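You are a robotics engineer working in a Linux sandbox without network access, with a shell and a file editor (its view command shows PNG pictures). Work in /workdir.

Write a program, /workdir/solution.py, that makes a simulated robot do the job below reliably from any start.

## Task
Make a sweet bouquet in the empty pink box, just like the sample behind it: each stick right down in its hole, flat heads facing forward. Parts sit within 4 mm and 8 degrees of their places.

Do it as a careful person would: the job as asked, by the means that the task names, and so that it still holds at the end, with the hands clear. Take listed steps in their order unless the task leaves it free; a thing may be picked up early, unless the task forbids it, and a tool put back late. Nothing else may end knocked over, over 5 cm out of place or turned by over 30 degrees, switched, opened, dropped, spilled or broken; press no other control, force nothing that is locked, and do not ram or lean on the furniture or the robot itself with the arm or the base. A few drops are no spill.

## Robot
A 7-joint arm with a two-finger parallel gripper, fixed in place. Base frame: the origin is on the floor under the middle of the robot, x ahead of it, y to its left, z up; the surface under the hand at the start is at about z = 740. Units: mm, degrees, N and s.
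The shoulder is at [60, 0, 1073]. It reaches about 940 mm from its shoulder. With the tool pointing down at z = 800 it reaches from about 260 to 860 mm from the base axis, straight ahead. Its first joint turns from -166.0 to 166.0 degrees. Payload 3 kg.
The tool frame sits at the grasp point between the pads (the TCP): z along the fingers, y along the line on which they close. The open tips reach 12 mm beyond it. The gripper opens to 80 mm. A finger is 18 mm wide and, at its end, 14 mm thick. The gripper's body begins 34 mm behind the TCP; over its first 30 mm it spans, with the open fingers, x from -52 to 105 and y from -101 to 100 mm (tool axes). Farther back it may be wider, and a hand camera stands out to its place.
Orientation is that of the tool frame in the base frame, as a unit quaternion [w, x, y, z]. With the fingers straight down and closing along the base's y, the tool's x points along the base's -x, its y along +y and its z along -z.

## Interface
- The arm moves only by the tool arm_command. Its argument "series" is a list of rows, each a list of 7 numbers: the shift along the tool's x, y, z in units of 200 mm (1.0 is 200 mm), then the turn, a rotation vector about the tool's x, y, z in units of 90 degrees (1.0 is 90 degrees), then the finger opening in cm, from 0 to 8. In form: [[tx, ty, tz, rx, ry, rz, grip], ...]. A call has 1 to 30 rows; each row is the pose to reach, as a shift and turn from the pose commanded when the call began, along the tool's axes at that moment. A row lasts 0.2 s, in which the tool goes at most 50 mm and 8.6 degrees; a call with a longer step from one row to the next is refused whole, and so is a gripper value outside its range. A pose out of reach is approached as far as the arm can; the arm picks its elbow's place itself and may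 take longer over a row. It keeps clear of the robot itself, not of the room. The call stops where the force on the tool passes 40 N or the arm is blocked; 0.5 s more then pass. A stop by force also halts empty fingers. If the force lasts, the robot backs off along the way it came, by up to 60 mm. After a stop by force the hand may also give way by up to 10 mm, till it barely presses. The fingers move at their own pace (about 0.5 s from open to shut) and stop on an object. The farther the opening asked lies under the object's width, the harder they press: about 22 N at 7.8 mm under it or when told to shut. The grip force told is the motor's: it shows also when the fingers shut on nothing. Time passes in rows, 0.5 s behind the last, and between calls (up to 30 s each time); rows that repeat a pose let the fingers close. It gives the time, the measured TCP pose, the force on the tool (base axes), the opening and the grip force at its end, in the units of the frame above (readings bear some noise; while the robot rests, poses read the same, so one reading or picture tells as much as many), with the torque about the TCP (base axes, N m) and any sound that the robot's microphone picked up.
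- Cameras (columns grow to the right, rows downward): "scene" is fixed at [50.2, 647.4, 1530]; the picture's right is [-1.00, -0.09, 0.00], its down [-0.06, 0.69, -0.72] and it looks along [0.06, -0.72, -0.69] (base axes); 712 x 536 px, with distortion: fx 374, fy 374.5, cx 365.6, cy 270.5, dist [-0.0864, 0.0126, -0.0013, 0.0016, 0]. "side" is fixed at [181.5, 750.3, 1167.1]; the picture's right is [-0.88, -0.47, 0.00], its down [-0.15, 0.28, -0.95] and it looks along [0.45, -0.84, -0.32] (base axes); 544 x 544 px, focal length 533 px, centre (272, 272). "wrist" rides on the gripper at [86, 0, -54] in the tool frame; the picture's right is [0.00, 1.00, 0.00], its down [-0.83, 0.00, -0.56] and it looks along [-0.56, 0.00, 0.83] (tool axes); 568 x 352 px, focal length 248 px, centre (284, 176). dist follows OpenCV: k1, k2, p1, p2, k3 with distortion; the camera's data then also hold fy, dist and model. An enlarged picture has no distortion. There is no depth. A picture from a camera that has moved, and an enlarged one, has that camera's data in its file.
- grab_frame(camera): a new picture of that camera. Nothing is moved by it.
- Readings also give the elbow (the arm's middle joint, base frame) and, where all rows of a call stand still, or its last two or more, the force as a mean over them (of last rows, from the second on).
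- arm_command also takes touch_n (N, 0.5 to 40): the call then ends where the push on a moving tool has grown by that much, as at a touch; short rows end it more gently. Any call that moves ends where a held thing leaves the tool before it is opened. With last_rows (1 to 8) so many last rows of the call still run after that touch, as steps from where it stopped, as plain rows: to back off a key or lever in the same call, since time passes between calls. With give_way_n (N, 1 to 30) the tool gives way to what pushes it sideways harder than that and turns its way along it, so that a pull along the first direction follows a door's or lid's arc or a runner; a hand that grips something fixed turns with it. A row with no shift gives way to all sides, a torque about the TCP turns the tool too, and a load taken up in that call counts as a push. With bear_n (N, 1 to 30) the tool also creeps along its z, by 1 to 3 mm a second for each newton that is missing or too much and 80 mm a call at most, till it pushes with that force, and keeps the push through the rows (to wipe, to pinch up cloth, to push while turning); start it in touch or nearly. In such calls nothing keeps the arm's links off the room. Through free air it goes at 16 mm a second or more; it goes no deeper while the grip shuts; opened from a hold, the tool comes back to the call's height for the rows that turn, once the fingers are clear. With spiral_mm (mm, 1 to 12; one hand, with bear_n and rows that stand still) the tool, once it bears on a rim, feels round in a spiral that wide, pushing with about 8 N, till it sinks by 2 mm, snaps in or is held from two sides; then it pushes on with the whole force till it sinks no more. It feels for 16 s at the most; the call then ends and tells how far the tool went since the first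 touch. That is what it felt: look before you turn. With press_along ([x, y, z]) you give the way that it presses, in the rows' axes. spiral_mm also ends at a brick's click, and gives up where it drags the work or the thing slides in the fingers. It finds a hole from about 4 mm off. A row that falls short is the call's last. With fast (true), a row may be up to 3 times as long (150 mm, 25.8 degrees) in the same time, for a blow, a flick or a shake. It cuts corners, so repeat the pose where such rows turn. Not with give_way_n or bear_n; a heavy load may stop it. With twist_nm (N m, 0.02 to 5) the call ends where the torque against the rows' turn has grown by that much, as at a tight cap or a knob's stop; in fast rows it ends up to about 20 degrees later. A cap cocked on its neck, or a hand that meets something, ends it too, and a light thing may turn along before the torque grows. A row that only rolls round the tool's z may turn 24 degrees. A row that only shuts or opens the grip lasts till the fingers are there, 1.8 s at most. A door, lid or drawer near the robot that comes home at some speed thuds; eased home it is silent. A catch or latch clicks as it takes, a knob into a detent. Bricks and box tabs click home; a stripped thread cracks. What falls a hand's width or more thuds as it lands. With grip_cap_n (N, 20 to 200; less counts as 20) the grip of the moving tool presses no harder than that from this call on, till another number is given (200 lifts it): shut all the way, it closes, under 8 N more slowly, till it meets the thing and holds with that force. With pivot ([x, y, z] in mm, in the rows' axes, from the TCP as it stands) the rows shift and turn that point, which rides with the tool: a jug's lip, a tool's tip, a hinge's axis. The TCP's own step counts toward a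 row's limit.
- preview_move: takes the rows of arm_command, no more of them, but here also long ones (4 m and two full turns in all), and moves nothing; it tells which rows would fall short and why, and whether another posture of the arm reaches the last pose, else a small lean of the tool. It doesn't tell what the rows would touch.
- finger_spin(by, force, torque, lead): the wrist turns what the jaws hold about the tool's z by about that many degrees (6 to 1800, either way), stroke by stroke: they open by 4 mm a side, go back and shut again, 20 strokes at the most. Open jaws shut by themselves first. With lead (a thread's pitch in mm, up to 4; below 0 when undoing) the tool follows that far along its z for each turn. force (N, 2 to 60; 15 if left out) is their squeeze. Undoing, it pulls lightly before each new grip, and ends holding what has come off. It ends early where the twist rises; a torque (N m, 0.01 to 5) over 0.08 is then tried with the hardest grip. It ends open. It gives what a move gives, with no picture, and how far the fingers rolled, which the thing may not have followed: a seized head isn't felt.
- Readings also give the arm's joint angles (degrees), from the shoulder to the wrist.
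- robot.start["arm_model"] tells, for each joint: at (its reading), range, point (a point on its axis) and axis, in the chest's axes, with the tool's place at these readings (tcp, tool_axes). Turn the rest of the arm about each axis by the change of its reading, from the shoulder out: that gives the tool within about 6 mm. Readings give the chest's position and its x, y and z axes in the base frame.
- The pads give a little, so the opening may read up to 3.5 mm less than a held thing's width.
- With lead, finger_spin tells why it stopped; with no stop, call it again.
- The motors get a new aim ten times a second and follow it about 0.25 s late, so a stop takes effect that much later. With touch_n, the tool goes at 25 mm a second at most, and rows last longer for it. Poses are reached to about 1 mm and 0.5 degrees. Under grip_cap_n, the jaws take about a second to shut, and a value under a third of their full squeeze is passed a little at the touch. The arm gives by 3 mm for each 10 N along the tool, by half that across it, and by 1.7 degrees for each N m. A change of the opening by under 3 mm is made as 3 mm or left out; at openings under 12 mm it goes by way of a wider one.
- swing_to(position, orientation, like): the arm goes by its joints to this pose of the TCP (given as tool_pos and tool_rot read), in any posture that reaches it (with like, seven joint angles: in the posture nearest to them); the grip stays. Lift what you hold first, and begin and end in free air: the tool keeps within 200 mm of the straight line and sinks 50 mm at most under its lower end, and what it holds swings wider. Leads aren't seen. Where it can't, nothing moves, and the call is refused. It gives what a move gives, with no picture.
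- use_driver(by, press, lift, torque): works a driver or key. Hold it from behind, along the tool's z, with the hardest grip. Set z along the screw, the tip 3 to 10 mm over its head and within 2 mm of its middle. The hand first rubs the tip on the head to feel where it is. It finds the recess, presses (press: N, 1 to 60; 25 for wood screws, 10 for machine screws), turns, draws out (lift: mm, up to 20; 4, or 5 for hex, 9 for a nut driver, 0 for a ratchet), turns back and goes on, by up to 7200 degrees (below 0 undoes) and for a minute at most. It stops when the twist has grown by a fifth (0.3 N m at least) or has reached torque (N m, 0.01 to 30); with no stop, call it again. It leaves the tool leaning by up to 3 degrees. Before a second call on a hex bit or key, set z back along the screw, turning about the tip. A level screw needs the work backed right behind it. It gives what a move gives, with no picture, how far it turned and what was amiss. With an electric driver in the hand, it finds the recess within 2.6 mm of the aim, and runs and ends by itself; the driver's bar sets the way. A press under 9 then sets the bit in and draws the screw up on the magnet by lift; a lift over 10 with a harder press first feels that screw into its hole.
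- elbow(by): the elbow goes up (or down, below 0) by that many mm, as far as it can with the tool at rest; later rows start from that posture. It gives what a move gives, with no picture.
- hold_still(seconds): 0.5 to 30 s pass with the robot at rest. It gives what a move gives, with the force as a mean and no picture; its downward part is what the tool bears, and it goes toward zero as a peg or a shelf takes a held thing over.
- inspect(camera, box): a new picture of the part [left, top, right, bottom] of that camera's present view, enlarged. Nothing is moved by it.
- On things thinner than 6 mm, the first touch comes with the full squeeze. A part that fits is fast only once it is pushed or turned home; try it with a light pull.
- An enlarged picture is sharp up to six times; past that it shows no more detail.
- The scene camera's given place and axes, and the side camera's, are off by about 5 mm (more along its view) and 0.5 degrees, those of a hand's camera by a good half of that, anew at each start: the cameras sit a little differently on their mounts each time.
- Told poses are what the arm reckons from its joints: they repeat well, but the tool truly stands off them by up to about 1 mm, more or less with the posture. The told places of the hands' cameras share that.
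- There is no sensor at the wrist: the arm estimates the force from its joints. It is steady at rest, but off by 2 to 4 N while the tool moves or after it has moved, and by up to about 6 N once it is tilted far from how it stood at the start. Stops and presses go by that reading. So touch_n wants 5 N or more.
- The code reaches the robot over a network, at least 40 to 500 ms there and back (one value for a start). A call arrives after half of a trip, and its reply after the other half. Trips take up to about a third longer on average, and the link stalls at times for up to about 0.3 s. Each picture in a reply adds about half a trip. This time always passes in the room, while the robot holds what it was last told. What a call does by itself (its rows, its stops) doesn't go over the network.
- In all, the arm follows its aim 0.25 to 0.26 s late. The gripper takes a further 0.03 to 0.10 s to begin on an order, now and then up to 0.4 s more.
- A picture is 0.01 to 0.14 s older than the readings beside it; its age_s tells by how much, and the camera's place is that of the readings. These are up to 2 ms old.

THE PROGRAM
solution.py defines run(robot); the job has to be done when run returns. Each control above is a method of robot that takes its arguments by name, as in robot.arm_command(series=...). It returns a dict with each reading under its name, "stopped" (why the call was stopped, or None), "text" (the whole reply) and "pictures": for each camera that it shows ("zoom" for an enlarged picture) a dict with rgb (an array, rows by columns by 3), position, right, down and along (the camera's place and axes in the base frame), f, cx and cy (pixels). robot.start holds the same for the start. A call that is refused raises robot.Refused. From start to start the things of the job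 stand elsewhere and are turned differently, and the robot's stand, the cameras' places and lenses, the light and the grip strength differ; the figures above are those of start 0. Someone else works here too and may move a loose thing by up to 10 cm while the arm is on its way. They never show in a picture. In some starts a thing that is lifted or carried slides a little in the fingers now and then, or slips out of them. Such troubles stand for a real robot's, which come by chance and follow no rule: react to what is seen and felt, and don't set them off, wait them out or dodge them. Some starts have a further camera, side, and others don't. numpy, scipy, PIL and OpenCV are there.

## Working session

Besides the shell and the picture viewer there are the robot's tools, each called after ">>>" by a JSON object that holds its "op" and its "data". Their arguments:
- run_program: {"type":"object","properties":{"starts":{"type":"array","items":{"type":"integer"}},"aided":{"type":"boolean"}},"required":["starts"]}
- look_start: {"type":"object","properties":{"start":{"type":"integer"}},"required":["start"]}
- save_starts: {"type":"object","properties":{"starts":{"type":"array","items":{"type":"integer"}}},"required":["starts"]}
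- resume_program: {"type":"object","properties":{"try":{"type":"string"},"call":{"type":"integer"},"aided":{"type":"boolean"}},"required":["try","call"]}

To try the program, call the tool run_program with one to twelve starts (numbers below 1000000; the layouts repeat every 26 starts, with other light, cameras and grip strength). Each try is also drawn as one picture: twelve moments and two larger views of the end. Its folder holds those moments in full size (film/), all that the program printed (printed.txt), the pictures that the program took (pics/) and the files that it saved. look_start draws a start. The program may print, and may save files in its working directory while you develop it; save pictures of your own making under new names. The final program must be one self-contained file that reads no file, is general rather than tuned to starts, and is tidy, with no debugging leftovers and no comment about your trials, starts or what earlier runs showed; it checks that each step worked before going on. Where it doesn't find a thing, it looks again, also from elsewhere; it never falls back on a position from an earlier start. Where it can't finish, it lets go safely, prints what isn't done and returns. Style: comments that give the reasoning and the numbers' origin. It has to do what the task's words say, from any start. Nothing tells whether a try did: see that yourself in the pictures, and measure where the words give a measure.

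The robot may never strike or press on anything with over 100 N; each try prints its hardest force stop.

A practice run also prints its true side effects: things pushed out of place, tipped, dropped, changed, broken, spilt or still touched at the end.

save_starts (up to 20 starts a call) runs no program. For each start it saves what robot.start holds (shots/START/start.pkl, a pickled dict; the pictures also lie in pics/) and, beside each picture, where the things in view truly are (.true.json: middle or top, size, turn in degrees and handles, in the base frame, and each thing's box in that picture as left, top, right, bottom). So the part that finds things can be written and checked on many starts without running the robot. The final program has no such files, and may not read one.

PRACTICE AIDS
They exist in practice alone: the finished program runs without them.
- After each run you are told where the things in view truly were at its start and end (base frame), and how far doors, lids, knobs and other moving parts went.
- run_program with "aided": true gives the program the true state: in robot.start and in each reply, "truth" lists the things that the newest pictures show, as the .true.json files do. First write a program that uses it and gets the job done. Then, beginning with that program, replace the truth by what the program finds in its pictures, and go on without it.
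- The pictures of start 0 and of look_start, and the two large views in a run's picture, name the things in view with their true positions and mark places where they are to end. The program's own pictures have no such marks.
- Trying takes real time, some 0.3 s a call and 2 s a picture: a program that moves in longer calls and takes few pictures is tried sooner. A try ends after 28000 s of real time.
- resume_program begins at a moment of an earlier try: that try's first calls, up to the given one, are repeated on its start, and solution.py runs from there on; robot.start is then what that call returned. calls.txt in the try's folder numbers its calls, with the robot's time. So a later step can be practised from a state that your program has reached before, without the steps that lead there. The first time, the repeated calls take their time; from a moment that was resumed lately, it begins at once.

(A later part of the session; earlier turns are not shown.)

```bash
cd /workdir && cat src/j_work.py
```

```text
# ---------------------------------------------------------------- making the moves

TOUCH = 6.0         # N; the reading wanders by up to 4 N while the arm moves
SEATED = (-8, 15)   # mm short of its seat that a stick in its hole may seem, if it has slid in the pads
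# Where a stick's tip tries for its hole, the likeliest first: mostly along the way that it
# swings about the pads' line of closing. The countersink takes a tip that is 2.7 mm off, so
# these leave no gap.
PECKS = sorted(((4.5 * (along + aside % 2 / 2), 3.9 * aside) for along in range(-4, 5) for aside in range(-2, 3)),
               key=lambda peck: np.hypot(peck[0], 2 * peck[1]))[:13]


def log(*words):  # DEV
    print(*[np.round(w, 1) if isinstance(w, (float, np.ndarray, np.floating)) else w for w in words])  # DEV


class Worker(Surveyor):
    """Takes and places the sweets, and checks each step by eye and by touch."""

    def __init__(self, robot):
        super().__init__(robot)
        self.planner = Planner(self.arm, self.scene)
        self.focus = None       # the place of the work in hand
        self.checked = set()    # holes of the box that were looked at, with no mishap since

    def confirm(self, view, holder=None):
        """Holds a new view against the scene, and fits the block at hand anew unless its
        top is seen at under 20 degrees."""
        scene = self.scene
        for sweet in scene.sweets:
            if view.frames(sweet.pose[:3, 3], -15) and view.scale(sweet.pose[:3, 3]) > 0.8:
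                share, seen = colour_share(sweet, [view], [scene.blind(view, sweet)])
                if seen > 0.8 and share < 0.1 and not sweet.doubted:
                    sweet.doubted = True
                    raise Surprise(f"a {sweet} is no longer where it was", sweet.pose[:3, 3])
        if holder and angle_between(view.eye - holder.pose[:3, 3], EZ) < 70:
            before = holder.pose  # DEV
            fits = scene.refit_holder(holder, [view], known=True)
            log("   holder", fits, (holder.pose - before)[:2, 3], difference(holder.pose, before)[1])  # DEV
            if fits is False:
                raise Surprise(f"the {holder.name} is no longer where it was", holder.pose[:3, 3])

    def sight(self, sweet, holder=None):
        """Takes a picture and fits a sweet anew to it, unless it is hidden."""
        view = self.picture()
        self.confirm(view, holder)
        before = sweet.pose
        quality = self.scene.refit(sweet, [view], [self.scene.blind(view, sweet)])
        log("   sight", quality and quality * 100, (sweet.pose - before)[:3, 3], turn_of(before[:3, :3].T @ sweet.pose[:3, :3]))  # DEV
        if quality is not None and quality < 0.2:
            sweet.pose = before
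            raise Surprise(f"a {sweet} is not as it should be", before[:3, 3])

    def check_load(self, near):
        """Finds how the held sweet lies in the hand, in view of bare wood near a pose, since
        a stick hardly shows against the white box. Some grips hide the stick altogether."""
        load, obstacles = self.arm.load, self.scene.obstacles()
        if not unseen(load.sweet.kind, inverse(load.grip)[None])[0] and any(
                self.travel(tool, obstacles) for tool in backdrops(obstacles, near, load)[:9:3]):
            grip = stick_in_hand(self.picture(), load)
            load.grip = load.grip if grip is None else grip
            log("   load", grip is not None, "turn", turn_of(load.grip[:3, :3] @ load.taken[:3, :3].T), "tip", carry(load.grip, load.sweet.kind.tip) - carry(load.taken, load.sweet.kind.tip),  # DEV
                "w", self.arm.width(), "at", (self.arm.aim - near)[:3, 3].round())  # DEV

    def approach(self, tool, opening):
        """Goes to a pose with the fingers no wider than need be, and opens them there."""
        arm = self.arm
        if opening < arm.opening:
            arm.grip(opening)
        if not self.travel(tool, self.scene.obstacles()):
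            self.planner.failed.append(backed(tool, -HOVER))
            raise Surprise("the hand found no way to its work")
        if opening > arm.opening:
            arm.grip(opening)

    def pinch(self, move):
        """Looks at a sweet from close by, comes in round it and shuts the fingers on it."""
        arm, sweet = self.arm, move.sweet
        self.approach(backed(sweet.pose @ move.hold, HOVER), move.width + 2 * GAP)
        self.sight(sweet, sweet.holder)
        tool = sweet.pose @ move.hold
        arm.move(backed(tool, HOVER))
        arm.touch(tool, TOUCH + 2)
        there = difference(arm.measured(), tool)[0] < 3
        if there:
            arm.grip(0)
            off = (inverse(arm.measured()) @ tool)[:3, 3] * (1, 0, 1)       # the pads centre it between them
            arm.load = Load(sweet, shifted(inverse(move.hold), off), move.width)
        log("   shut", there, arm.width(), move.width, np.array(arm.reading["contact_force"]), (arm.measured() - tool)[:3, 3])  # DEV
        if not arm.holds():
            arm.load = None
            arm.grip(max(arm.width(), move.width) + 2 * GAP)
            arm.move(backed(arm.aim, HOVER), step=15)
            self.planner.failed.append(tool)
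            sweet.seen_close = False
            raise Surprise(f"the fingers did not get a {sweet} between them")
        self.scene.sweets.remove(sweet)

    def take(self, move):
        self.pinch(move)
        sweet = move.sweet
        sweet.holder = sweet.hole = None
        if not self.arm.move(shifted(self.arm.aim, move.out), step=15):
            raise Surprise(f"a {sweet} did not come up ({self.arm.reading['stopped']})")

    def lower(self, place, axis, force=TOUCH, past=2.5):
        """Lowers the held sweet by touch, to a little past its place; tells how far short it stays."""
        arm = self.arm
        arm.touch(shifted(place, -past * axis) @ inverse(arm.load.grip), force, step=1.5)
        if not arm.holds():
            raise Surprise(f"a {arm.load.sweet} slipped out of the fingers")
        short = (arm.measured() @ arm.load.grip - place)[:3, 3] @ axis
        log("   down", short, bool(arm.reading["stopped"]), np.array(arm.reading["contact_force"]))  # DEV
        return short

    def bring(self, spot):
        """Takes the held sweet to the way out of its spot."""
        arm, load = self.arm, self.arm.load
        if not self.travel(shifted(spot.pose, spot.out) @ inverse(load.grip), self.scene.obstacles()):
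            self.planner.failed.append(spot.pose @ inverse(load.grip))
            raise Surprise(f"the hand found no way with a {load.sweet}")
        if not arm.holds():
            raise Surprise(f"a {load.sweet} slipped out of the fingers", arm.aim[:3, 3])

    def peck(self, seat, axis):
        """Tries a stick in its hole, and tells how far short of its seat it stays. Only one that
        is well past the mouth gets a firmer push, as any other might fold over in the pads.
        If it stays out, or finds no bottom, it is lifted again."""
        self.arm.move(shifted(seat, (HOLE_DEPTH + 7) * axis) @ inverse(self.arm.load.grip), step=15)
        short = self.lower(seat, axis)
        if 3 < short < HOLE_DEPTH - 8:
            short = self.lower(seat, axis, force=2.5 * TOUCH)
        elif short < -2:
            short = self.lower(seat, axis, past=2 - SEATED[0])
        if not SEATED[0] < short < SEATED[1]:
            self.arm.move(shifted(self.arm.aim, (HOLE_DEPTH + 7 - min(short, HOLE_DEPTH)) * axis), step=15)
        return short

    def insert(self, spot):
        """Looks at the stick, then at the hole, and tries. A touch on the top tells how far the
        sweet has slid along its stick, so it looks and tries once more; then it pecks round about.
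        If the top seems to sink meanwhile, the stick is folding over, and more pecks are no use."""
        arm, load, axis = self.arm, self.arm.load, unit(spot.out)
        in_holder, top = inverse(spot.holder.pose) @ spot.pose, 0
        for count, (along, aside) in enumerate([(0, 0), *PECKS]):
            if count < 2:
                self.check_load(shifted(spot.pose, spot.out) @ inverse(load.grip))
                self.bring(spot)
                self.confirm(self.picture(), spot.holder)
                spot.pose = spot.holder.pose @ in_holder
            mouth = frame_of(axis, arm.aim[:3, 1] + 0.01 * arm.aim[:3, 0])
            short = self.peck(shifted(spot.pose, carry(mouth, (along, aside, 0))), axis)
            if short <= SEATED[0]:
                break
            if short < SEATED[1]:
                load.sweet.fault = short / 3
                return
            self.checked.clear()
            if count == 0 and short > HOLE_DEPTH + 1.5:
                load.taken, load.grip = (grip @ pose(pos=(HOLE_DEPTH - short) * EZ) for grip in (load.taken, load.grip))
            elif short < top - 3:
                break
            else:
                top = max(top, short)
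        self.bring(spot)
        load.unsure = True
        raise Surprise(f"a {load.sweet} did not go into its hole")

    def release(self, place, holder=None, hole=None):
        arm, sweet = self.arm, self.arm.load.sweet
        opening, arm.load = arm.load.width + 2 * GAP, None
        arm.grip(opening)
        sweet.pose, sweet.holder, sweet.hole = place, holder, hole
        self.scene.sweets.append(sweet)
        arm.move(backed(arm.aim, HOVER), step=15)

    def put(self, spot):
        arm, load = self.arm, self.arm.load
        sweet, self.focus = load.sweet, spot.pose[:3, 3]
        self.planner.detours[str(sweet)] += spot.holder is not self.scene.box
        if spot.holder:
            self.insert(spot)
            self.release(spot.pose, spot.holder, spot.hole)
            if sweet.kind is not BALL and not on_faces(sweet.kind, inverse(load.taken)):
                sweet.fault = max(sweet.fault, 1.1)     # only a grip on its faces squares a head
            self.sight(sweet)
        else:
            self.bring(spot)
            if self.lower(shifted(spot.pose, -8 * EZ), EZ) > 25:
                arm.move(shifted(arm.aim, spot.out), step=15)
                raise Surprise(f"a {sweet} met something on its way down to the table")
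            self.release(spot.pose)
            self.examine(sweet)

    def right(self, move):
        """Pinches a sweet in its hole, by the faces if it has any, turns it to face forward
        and presses it home."""
        sweet, spot = move.sweet, move.spot
        self.planner.rightings[spot.hole] += 1
        self.checked.discard(spot.hole)
        in_holder = inverse(spot.holder.pose) @ spot.pose
        self.pinch(move)
        seat = spot.holder.pose @ in_holder
        self.arm.move(shifted(seat, 2 * unit(spot.out)) @ inverse(self.arm.load.grip))
        sweet.fault = self.lower(seat, unit(spot.out), 2 * TOUCH) / 3
        self.release(seat, spot.holder, spot.hole)

    def drag(self, drag):
        """The force is held at a touch's while the hand goes along; at that the pads hold a
        head better than the table does."""
        arm, sweet = self.arm, drag.sweet
        self.planner.detours[str(sweet)] += 1
        self.approach(shifted(drag.tool, HOVER * EZ), 0)
        before = sweet.pose
        self.sight(sweet)
        tool = shifted(drag.tool, (sweet.pose - before)[:3, 3])
        arm.move(shifted(tool, HOVER * EZ))
        arm.touch(shifted(tool, -4 * EZ), TOUCH)
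        landed = abs((arm.measured() - tool)[2, 3]) < 3
        log("   press", (arm.measured() - tool)[:3, 3])  # DEV
        if landed:
            down = (arm.aim[:3, :3].T @ -EZ).tolist()
            arm.follow(arm.path(arm.aim, shifted(arm.aim, drag.by), step=6), bear_n=TOUCH, press_along=down)
            arm.aim = arm.measured()
            log("   dragged", (arm.aim - tool)[:3, 3], arm.reading["stopped"], np.array(arm.reading["contact_force"]))  # DEV
            sweet.pose = pose(drag.place[:3, :3], sweet.pose[:3, 3] + (arm.aim - tool)[:3, 3] * (1, 1, 0))
        else:
            self.planner.failed.append(tool)
        arm.move(shifted(arm.aim, HOVER * EZ), step=15)
        self.examine(sweet)

    def examine(self, sweet):
        """Looks from two sides at a sweet that has just been let go of on the table."""
        count, before = len(self.scene.sweets), sweet.pose  # DEV
        self.scene.review(sweet, self.close_views(sweet))
        log("   lies", (self.scene.sweets[-1].pose - before)[:3, 3], difference(self.scene.sweets[-1].pose, before)[1], self.scene.sweets[-1].quality * 100)  # DEV
        if str(sweet) in self.scene.lacking():
            raise Surprise(f"a {sweet} does not lie where it was left")

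    def check_box(self):
        """Looks at the bouquet from above and from both sides. What is more than 3 mm too high,
        5 degrees turned or 3.7 mm off at its middle is at fault, which leaves a margin to the 4 mm
        and 8 degrees. Each stick rests against a side of its hole, so only a lean to the front or
        back can add to that."""
        scene, box = self.scene, self.scene.box
        self.focus = box.pose[:3, 3]
        views = [view for aside in (-20, 0, 20)
                 for view in self.look(carry(box.pose, 60 * EZ), 300, box.pose[:3, :3] @ turn(aside * EY) @ (0, -0.15, 1), 330)]
        if views and scene.refit_holder(box, views, known=True) is False:
            raise Surprise("the box is no longer where it was")
        for sweet in [sweet for sweet in scene.sweets if sweet.holder is box]:
            quality = scene.refit(sweet, *scene.clear_views(sweet, views))
            if quality is not None and quality < 0.2:
                raise Surprise(f"a {sweet} is not in its place in the box")
            off = inverse(box.seat(sweet.hole, sweet.kind)) @ sweet.pose
            turned = 0 if sweet.kind is BALL else wrap(heading(off[:3, 0]), 180)
            log("   check", sweet.hole, quality and quality * 100, off[:3, 3], turned)  # DEV
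            lever = (sweet.kind.reach + sweet.kind.half[2] - HOLE_DEPTH) / 2
            lean = np.hypot(off[1, 3] / (sweet.kind.reach - HOLE_DEPTH / 2), np.radians(PLAY))
            sweet.fault = max(off[2, 3] / 3, abs(turned) / 5, lever * lean / 3.7)
        self.checked = {sweet.hole for sweet in scene.sweets if scene.placed(sweet)}

    def step(self, move):
        self.focus = move.sweet.pose[:3, 3]
        log(describe(move))  # DEV
        if isinstance(move, Drag):
            self.drag(move)
        elif move.sweet.holder and (move.sweet.holder, move.sweet.hole) == (move.spot.holder, move.spot.hole):
            self.right(move)
        else:
            if not self.arm.load:
                self.take(move)
            self.put(move.spot)

    def rise(self):
        """Draws the hand straight up, or else up and inward, to where it is clear of everything."""
        arm, obstacles = self.arm, self.scene.obstacles()
        if arm.load and not arm.holds():
            arm.load = None
        stations = stations_above(arm.aim)
        return any(self.travel(tool, obstacles) for tool in stations[stations[:, 2, 3] >= 1000])

    def work(self):
        """Moves on as long as there is a move. After a surprise the scene is looked over anew,
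        and the box is checked whenever a row of it is full, while the hand can still get at it."""
        scene, surprise, stuck = self.scene, None, False
        self.survey()
        for _ in range(100):        # a plain run takes about 25 turns
            try:
                if surprise:
                    place, surprise = surprise.place if surprise.place is not None else self.focus, None
                    self.checked.clear()
                    self.rise()
                    self.survey(place)
                filled = {sweet.hole for sweet in scene.sweets if scene.placed(sweet)}
                if not self.arm.load and any(set(row) <= filled and not set(row) <= self.checked for row in scene.box.rows()):
                    self.check_box()
                move = self.planner.next_move()
                if move:
                    stuck = False
                    self.step(move)
                elif stuck or not scene.unfilled():
                    return
                else:
                    stuck = True
                    self.planner.failed.clear()
                    self.rise()
                    self.survey()
            except Surprise as new:
                log("SURPRISE", new)  # DEV
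                surprise = new

    def leave(self):
        """Lays down whatever is still in the hand, and takes the hand away."""
        arm = self.arm
        if arm.holds():
            arm.load.unsure = True
            move = self.planner.route([arm.load.sweet], [], aside=True)
            if move:
                self.put(move.spot)
        if arm.holds():         # no good place was found: straight down, till it rests on something
            arm.touch(shifted(arm.aim, (self.scene.table.z - arm.aim[2, 3]) * EZ), TOUCH)
            self.release(arm.measured() @ arm.load.grip)
        self.rise()
```

```bash
cd /workdir && sed -n 1,330p src/i_plan.py
```

```text
# ---------------------------------------------------------------- planning the moves

GAP = 4.0           # between each pad and the head while the open hand comes or goes
HOVER = 60.0        # the hand stops and looks this far back from a sweet
DRAW = HOLE_DEPTH + 22      # out of a hole, to where the tip is seen clear of the hole
DETOUR = 6.0        # what a second pick costs, against 9 for the least room allowed


class Grips:
    """Ways to hold a sweet: tool poses in its frame, the widths held and what each costs."""

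    def __init__(self, holds, widths, costs):
        self.holds, self.widths, self.costs = np.array(holds), np.array(widths), np.array(costs)

    def __len__(self):
        return len(self.costs)

    def __getitem__(self, index):
        return Grips(self.holds[index], self.widths[index], self.costs[index])

    def __add__(self, other):
        return Grips(*(np.concatenate([getattr(self, name), getattr(other, name)]) for name in ("holds", "widths", "costs")))

    def best(self, extra, count=None):
        """Those that stay possible with extra costs, the cheapest first."""
        costs = self.costs + extra
        return Grips(self.holds, self.widths, costs)[np.argsort(costs)[:np.isfinite(costs).sum()][:count]]


def flush(back, normal, beyond):
    """How far along a normal the TCP is when the finger's lowest corner (12 mm ahead of it and
    9 aside) reaches so far beyond: the way to take a thing off a level top with a leaning hand."""
    along = back @ normal
    return np.sign(along) * (12 * abs(along) + 9 * np.sqrt(max(1 - along ** 2, 0)) - beyond) * normal


def edge_choices(kind, tilts, rises, abouts, slides):
    """Grips on the rim of a flat head. Those with a rise stay that much short of the far face."""
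    x, y, z = 2 * kind.half
    for tilt, rise in itertools.product(tilts, rises):
        back = turn(tilt * EX) @ EZ
        if rise is None or abs(tilt) >= 30:
            place = 3 * back if rise is None else flush(back, EY, y / 2 - rise)
            cost = (1.5 if rise is None else 2 + rise / 3) + abs(tilt) / 30
            for about, slide in itertools.product(abouts if kind is SWIRL else (0,), slides):
                rot = turn(about * EY)          # a disc has many diameters
                slide *= 16 if kind is TOFFEE else 4
                yield (rot @ back, rot @ EX, rot @ (place + (slide + 7 * (kind is STAR)) * EZ), x,
                       cost + abs(about) / 25 + 2 * bool(slide))
            for side in (-1, 1) * (kind is TOFFEE and 45 <= abs(tilt)):         # lengthwise, beside the stick
                rot = turn(90 * EY)
                yield rot @ back, EZ, rot @ place + 14.5 * side * EX, z, cost + 6


def plain_choices(kind):
    """Yields the way back from the head, the line of closing, the TCP, the width and the cost.
    A grip on the flat faces from above is best, as it squares the head in the pads."""
    if kind is BALL:
        for about, tilt, roll in itertools.product(range(0, 360, 30), range(0, 121, 15), range(0, 180, 30)):
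            rot = turn(about * EZ) @ turn(tilt * EY) @ turn(roll * EZ)
            if tilt or not about:
                yield rot[:, 2], rot[:, 1], 5 * rot[:, 2], 2 * kind.half[0], tilt / 30
        return
    for tilt, depth in itertools.product(range(-90, 91, 15), (3, 9)):
        back = turn(tilt * EY) @ EZ
        if depth < kind.half[2] / 2:
            yield back, EY, depth * back, 2 * kind.half[1], abs(tilt) / 30
    yield from edge_choices(kind, range(-135, 136, 15), (None, 1.5), (0, -25, 25, -50, 50), (0,))


def tight_choices(kind):
    """More grips for a sweet that lies in a tight place, with its y upright: in finer steps,
    off the middle of the pads, and on the stick."""
    if kind is BALL:
        for about, tilt, slant in lattice(np.arange(0, 180, 7.5), range(-60, 61, 15), (-20, -10, 0, 10, 20)):
            rot = turn(-90 * EX) @ turn(about * EZ) @ turn(slant * EX) @ turn(tilt * EY)
            for aside, depth in ((0, 6), (-4, 6), (4, 6)):
                yield (rot[:, 2], rot[:, 1], rot @ (aside, 0, depth), 2 * kind.half[0],
                       1 + abs(aside) / 2 + angle_between(rot[:, 2], EZ) / 30)
    else:
        tilts = [side * tilt for side in (-1, 1) for tilt in range(40, 141, 10)]
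        yield from edge_choices(kind, tilts, (1.5, 3.5), range(-50, 51, 10), (-1, 0, 1))
        for tilt, depth, slide in lattice(tilts, (0.1, 0.4), (-0.8, -0.55, -0.3, 0.3)):       # one that stands on its rim
            back = turn(tilt * EY) @ EZ
            yield back, EY, kind.half * (depth * back + slide * EZ), 2 * kind.half[1], 1 + abs(tilt) / 30 + 3 * abs(slide)
    for below, about, tilt in lattice(np.arange(14, kind.reach - kind.neck - 5, 12), range(0, 360, 15), range(45, 136, 15)):
        rot, back = turn(about * EZ), turn(tilt * EX) @ EZ
        if kind is BALL or about % 45 == 0:
            yield (rot @ back, rot @ EX, rot @ flush(back, EY, 4.3) - (kind.neck + below) * EZ, 2 * STICK_RADIUS,
                   5 + below / 30 + tilt / 60 + abs(tilt - 90) / 20)


@functools.cache
def grips_of(kind, choices=plain_choices):
    """Each choice with the camera on either side, unless the hand itself would meet the sweet."""
    backs, closings, places, widths, costs = (np.array(column * 2) for column in zip(*choices(kind)))
    closings[len(closings) // 2:] *= -1
    grips = Grips(frame_of(-backs, closings, places), widths, costs)
    room = np.min([hand_to_balls(backed(grips.holds, by), grips.widths + 2 * GAP, kind.body) for by in (0, 15, 30)], 0)
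    return grips[room > 1]


def on_faces(kind, holds):
    """Whether grips close on the two flat faces of a head."""
    return (np.abs(holds[..., 1, 1]) > 0.9) & (holds[..., 2, 3] > -kind.neck)


def unseen(kind, holds):
    """Whether grips put the stick out of the camera's view (47 and 34 degrees to each side)."""
    seen = carry(inverse(holds @ MOUNT), [0.6 * kind.tip])[:, 0]
    return (np.abs(seen[:, :2]) > seen[:, 2:] * (1.07, 0.67)).any(1)


def tightness(room):
    """The cost of little room: none from 8 mm on. Under what is needed it is a last resort,
    since a finger may then land on something and has to try again."""
    return np.where(room < 0, np.inf, np.maximum(8 - room, 0) ** 2 / 4 + 12 * np.maximum(NEED - room, 0))


def leaning(tools):
    """The cost of a tool far from upright; level is the most that the table allows."""
    lean = angle_between(tools[:, :3, 2], -EZ)
    return np.where(lean > 92, np.inf, np.maximum(lean - 45, 0) / 15)


class Spot:
    """A place for a sweet, with the way out of it."""

    def __init__(self, place, holder=None, hole=None, cost=0.0):
        self.pose, self.holder, self.hole, self.cost = place, holder, hole, cost
        self.out = DRAW * (place[:3, 2] if holder else EZ)


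class Move:
    """One sweet's trip: how it is held and lifted, and where it goes."""

    def __init__(self, sweet, hold, width, out, spot, cost):
        self.sweet, self.hold, self.width, self.out, self.spot, self.cost = sweet, hold, width, out, spot, cost


def rate_grips(obstacles, grips, places, outs):
    """What it costs to use grips at places: the open hand comes in along its fingers, and
    the shut hand goes the way out (or the same in reverse). Infinite where it cannot."""
    tools = places @ grips.holds
    costs, tight = leaning(tools), np.zeros(len(grips))
    stages = [(backed(tools, by), 2 * GAP) for by in (0, HOVER / 3, HOVER * 2 / 3, HOVER)]
    stages += [(shifted(tools, share * outs), 0) for share in (0.5, 1)]
    for poses, gap in stages:
        alive = np.isfinite(costs + tight)
        if alive.any():
            room = obstacles.hand_room(poses[alive], grips.widths[alive] + gap)
            tight[alive] = np.maximum(tight[alive], tightness(room)) + 0.1 * tightness(room)
    first = np.zeros((len(grips), 7))
    for stage in (0, 3, 5):
        alive = np.isfinite(costs + tight)
        if alive.any():
            room, q = obstacles.arm_room(stages[stage][0][alive])
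            first[alive] = q if stage == 0 else first[alive]
            swing = np.abs(q - first[alive]).max(1)     # large near a singular posture
            room = np.minimum(room, 2 * obstacles.model.slack(q) - 6)   # corrections by eye take a few degrees
            costs[alive] += tightness(room - 2) / 3 + np.where(swing < 40, np.maximum(swing - 20, 0) / 4, np.inf)
    return costs + tight


def way_out(sweet, obstacles):
    """How a sweet is lifted: out of its hole, or as nearly straight up as takes it away from
    all that it touches. None if something lies on it."""
    if sweet.holder:
        ways = (sweet.holder.pose @ sweet.holder.holes[sweet.hole])[None, :3, 2]
    else:
        ways = [EZ] + [turn(about * EZ) @ turn(slant * EY) @ EZ for slant in (25, 50) for about in range(0, 360, 45)]
    body = sweet.body()[sweet.kind.body[:, 2] > HOLE_DEPTH + 4 - sweet.kind.reach] if sweet.holder else sweet.body()
    for way in ways:
        room = obstacles.to_all(body[:, :3] + span(0, DRAW, 3)[:, None, None] * way) - body[:, 3]
        if (room > np.minimum(room[0], 1) - 2).all():       # a brush of 2 mm is within what is known
            return DRAW * way
    return None


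def costs_at(spots, grips, obstacles):
    """For each spot, the least that any of the grips costs there."""
    if not spots or not len(grips):
        return np.full(len(spots), np.inf)
    spot, grip = lattice(range(len(spots)), range(len(grips))).T
    places, outs = np.array([one.pose for one in spots]), np.array([one.out for one in spots])
    return (grips.costs[grip] + rate_grips(obstacles, grips[grip], places[spot], outs[spot])).reshape(len(spots), -1).min(1)


def priced(spots, costs):
    for spot, cost in zip(spots, costs):
        spot.cost = cost
    return [spot for spot in spots if np.isfinite(spot.cost)]


def cheapest_moves(sweet, picks, out, spots, obstacles):
    """Pairs of grip and spot are tried in the order of the least that they could cost, till
    no cheaper one is to be had."""
    if not spots or not len(picks):
        return []
    grip, spot = lattice(range(len(picks)), range(len(spots))).T
    places, outs, extras = (np.array([getattr(one, name) for one in spots])[spot] for name in ("pose", "out", "cost"))
    blind = unseen(sweet.kind, picks.holds) * np.where(on_faces(sweet.kind, picks.holds), DETOUR, 2 * DETOUR)
    # a long stick that is not held squarely may miss its hole, which does less harm in a stand
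    shaky = 2 * DETOUR * (sweet.kind.reach > SWIRL.reach) * ~on_faces(sweet.kind, picks.holds)
    names = np.array([one.holder.name if one.holder else "table" for one in spots])[spot]
    known = picks.costs[grip] + extras + blind[grip] * (names != "table") + shaky[grip] * (names == "box")
    least = known + leaning(places @ picks.holds[grip])
    order, moves = np.argsort(least)[:min(np.isfinite(least).sum(), 3000)], []
    for batch in np.split(order, range(150, len(order), 150)):
        if not len(batch) or len(moves) > 3 and moves[0].cost < least[batch[0]] + 1.5:
            break
        costs = known[batch] + rate_grips(obstacles, picks[grip[batch]], places[batch], outs[batch])
        moves += [Move(sweet, picks.holds[grip[i]], picks.widths[grip[i]], out, spots[spot[i]], cost)
                  for i, cost in zip(batch, costs) if np.isfinite(cost)]
        moves.sort(key=lambda move: move.cost)
    return moves[:8]


class Lane:
    """The room that the arm and a sweet need: the hand's poses, and the sweet's shifts."""

    def __init__(self, model, sweet, tools, opening, shifts):
        self.tools, self.openings = np.array(tools), np.full(len(tools), opening)
        self.swept = cKDTree((sweet.body()[:, :3] + shifts[:, None]).reshape(-1, 3))
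        self.links = link_balls(model, model.posture(self.tools)[0])

    def blocked_by(self, kind, place):
        body = np.c_[carry(place, kind.body[:, :3]), kind.body[:, 3]]
        return (hand_to_balls(self.tools, self.openings, body).min() < 5 or self.swept.query(body[:, :3])[0].min() < 4
                or (cKDTree(body[:, :3]).query(self.links)[0] - LINK_RADII).min() < 10)


def grip_lanes(model, sweet, grips, out):
    """Yields the cost and the lane of each grip."""
    for tool, width, cost in zip(sweet.pose @ grips.holds, grips.widths, grips.costs):
        tools = [backed(tool, by) for by in (0, 30, HOVER)] + [shifted(tool, out)]
        yield cost, Lane(model, sweet, tools, width + 2 * GAP, span(0.15, 1, 0.08)[:, None] * out)


class Drag:
    """A lying sweet that no grip can reach is pressed by the shut fingertips and drawn along."""

    def __init__(self, sweet, tool, place, cost):
        self.sweet, self.tool, self.place, self.cost = sweet, tool, place, cost
        self.by = (place - sweet.pose)[:3, 3]

    def lane(self, model):
        shifts = span(0, 1, 0.1)[:, None] * self.by
        tools = [shifted(self.tool, shift + height * EZ) for shift in shifts for height in (0, HOVER)]
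        return Lane(model, self.sweet, tools, 0, np.r_[shifts, 8 * EZ[None]] + 3 * EZ)


def presses(sweet):
    """Tool poses with the lowest part of the shut fingertips (18 by 28 mm) on a head. They
    keep their hold on it up to a lean of 30 degrees."""
    rots = np.array([turn(about * EZ) @ turn(lean * EY) @ turn(roll * EZ) @ DOWN for lean in (0, 10, 20, 30)
                     for about in range(0, 360 if lean else 1, 30) for roll in range(0, 360, 30 if lean else 10)])
    lowest = np.c_[np.clip(-10 * rots[:, 2, :2], -1, 1) * (9, 14), np.full(len(rots), 12)]
    top = (*sweet.pose[:2, 3], sweet.body()[:, 2].max())
    return pose(rots, top - (rots @ lowest[..., None])[..., 0])


def rate_presses(obstacles, tools):
    """What it costs to come straight down to these poses with the fingers shut, or to leave them."""
    costs = angle_between(tools[:, :3, 2], -EZ) / 15
    for height in (0, HOVER / 2, HOVER):
        alive = np.isfinite(costs)
        if alive.any():
            costs[alive] += tightness(obstacles.hand_room(shifted(tools[alive], height * EZ), 0)) / (1 + height / 20)
    for height in (0, HOVER):
        alive = np.isfinite(costs)
        if alive.any():
            costs[alive] += tightness(obstacles.arm_room(shifted(tools[alive], height * EZ))[0]) / 3
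    return costs


def drawn_along(sweet, way, obstacles):
    """Yields the poses, every 10 mm, of a sweet drawn along by its head, for as long as it brushes
    no harder against anything than at first. A trailing stick that meets a block swings aside."""
    def rooms(place, measure):
        return measure(carry(place, body[:, :3]) + 2 * EZ) - body[:, 3]

    body, place = sweet.kind.body, sweet.pose
    least = np.minimum(rooms(place, obstacles.to_all), 1) - 1
    for _ in range(24):
        place = shifted(place, 10 * way)
        under = place[:3, 3] - (sweet.kind.half[1] + 12) * EZ
        for _ in range(5):
            if (rooms(place, obstacles.to_solids) < least).any() and way @ place[:3, 2] > 0:
                place = pose(turn(3 * np.sign(np.cross(place[:3, 2], way)[2]) * EZ) @ place[:3, :3], place[:3, 3])
        if ((rooms(place, obstacles.to_all) < least - 1).any() or obstacles.to_solids(under[None])[0] > -6
                or obstacles.table.inside(under) < 50):
            return
        yield place


def straight_drags(sweet, obstacles):
    """The drags that the sweet and the hand can make, every 20 degrees and 30 mm."""
    tools = presses(sweet)
    costs = rate_presses(obstacles, tools)
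    order = np.argsort(costs)[:min(np.isfinite(costs).sum(), 150)]
    tools, costs, drags = tools[order], costs[order], []
    for about in range(0, 360, 20) if len(tools) else ():
        alive, worst = np.arange(len(tools)), costs.copy()
        for count, place in enumerate(drawn_along(sweet, turn(about * EZ) @ EX, obstacles), 1):
            by = (place - sweet.pose)[:3, 3]
            worst[alive] = np.maximum(worst[alive], tightness(obstacles.hand_room(shifted(tools[alive], by), 0)))
            alive = alive[np.isfinite(worst[alive])]
            if not len(alive):
                break
            if count % 3 == 0 or count == 2:
                best = alive[np.argsort(worst[alive])[:12]]
                totals = np.maximum(worst[best], rate_presses(obstacles, shifted(tools[best], by)))
                if np.isfinite(totals).any():
                    drags.append(Drag(sweet, tools[best[totals.argmin()]], place, totals.min() + count / 6))
    return drags


class Planner:
    """Chooses the next move. The box is filled row by row from its lowest sweets to its
    tallest, so that the hand always passes over what is in it already."""

    def __init__(self, arm, scene):
        self.arm, self.scene = arm, scene
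        self.failed = []            # tool poses at which a grip has failed
        self.detours = Counter()    # by sort: how often one was moved, but not into the box
        self.rightings = Counter()  # by hole
```

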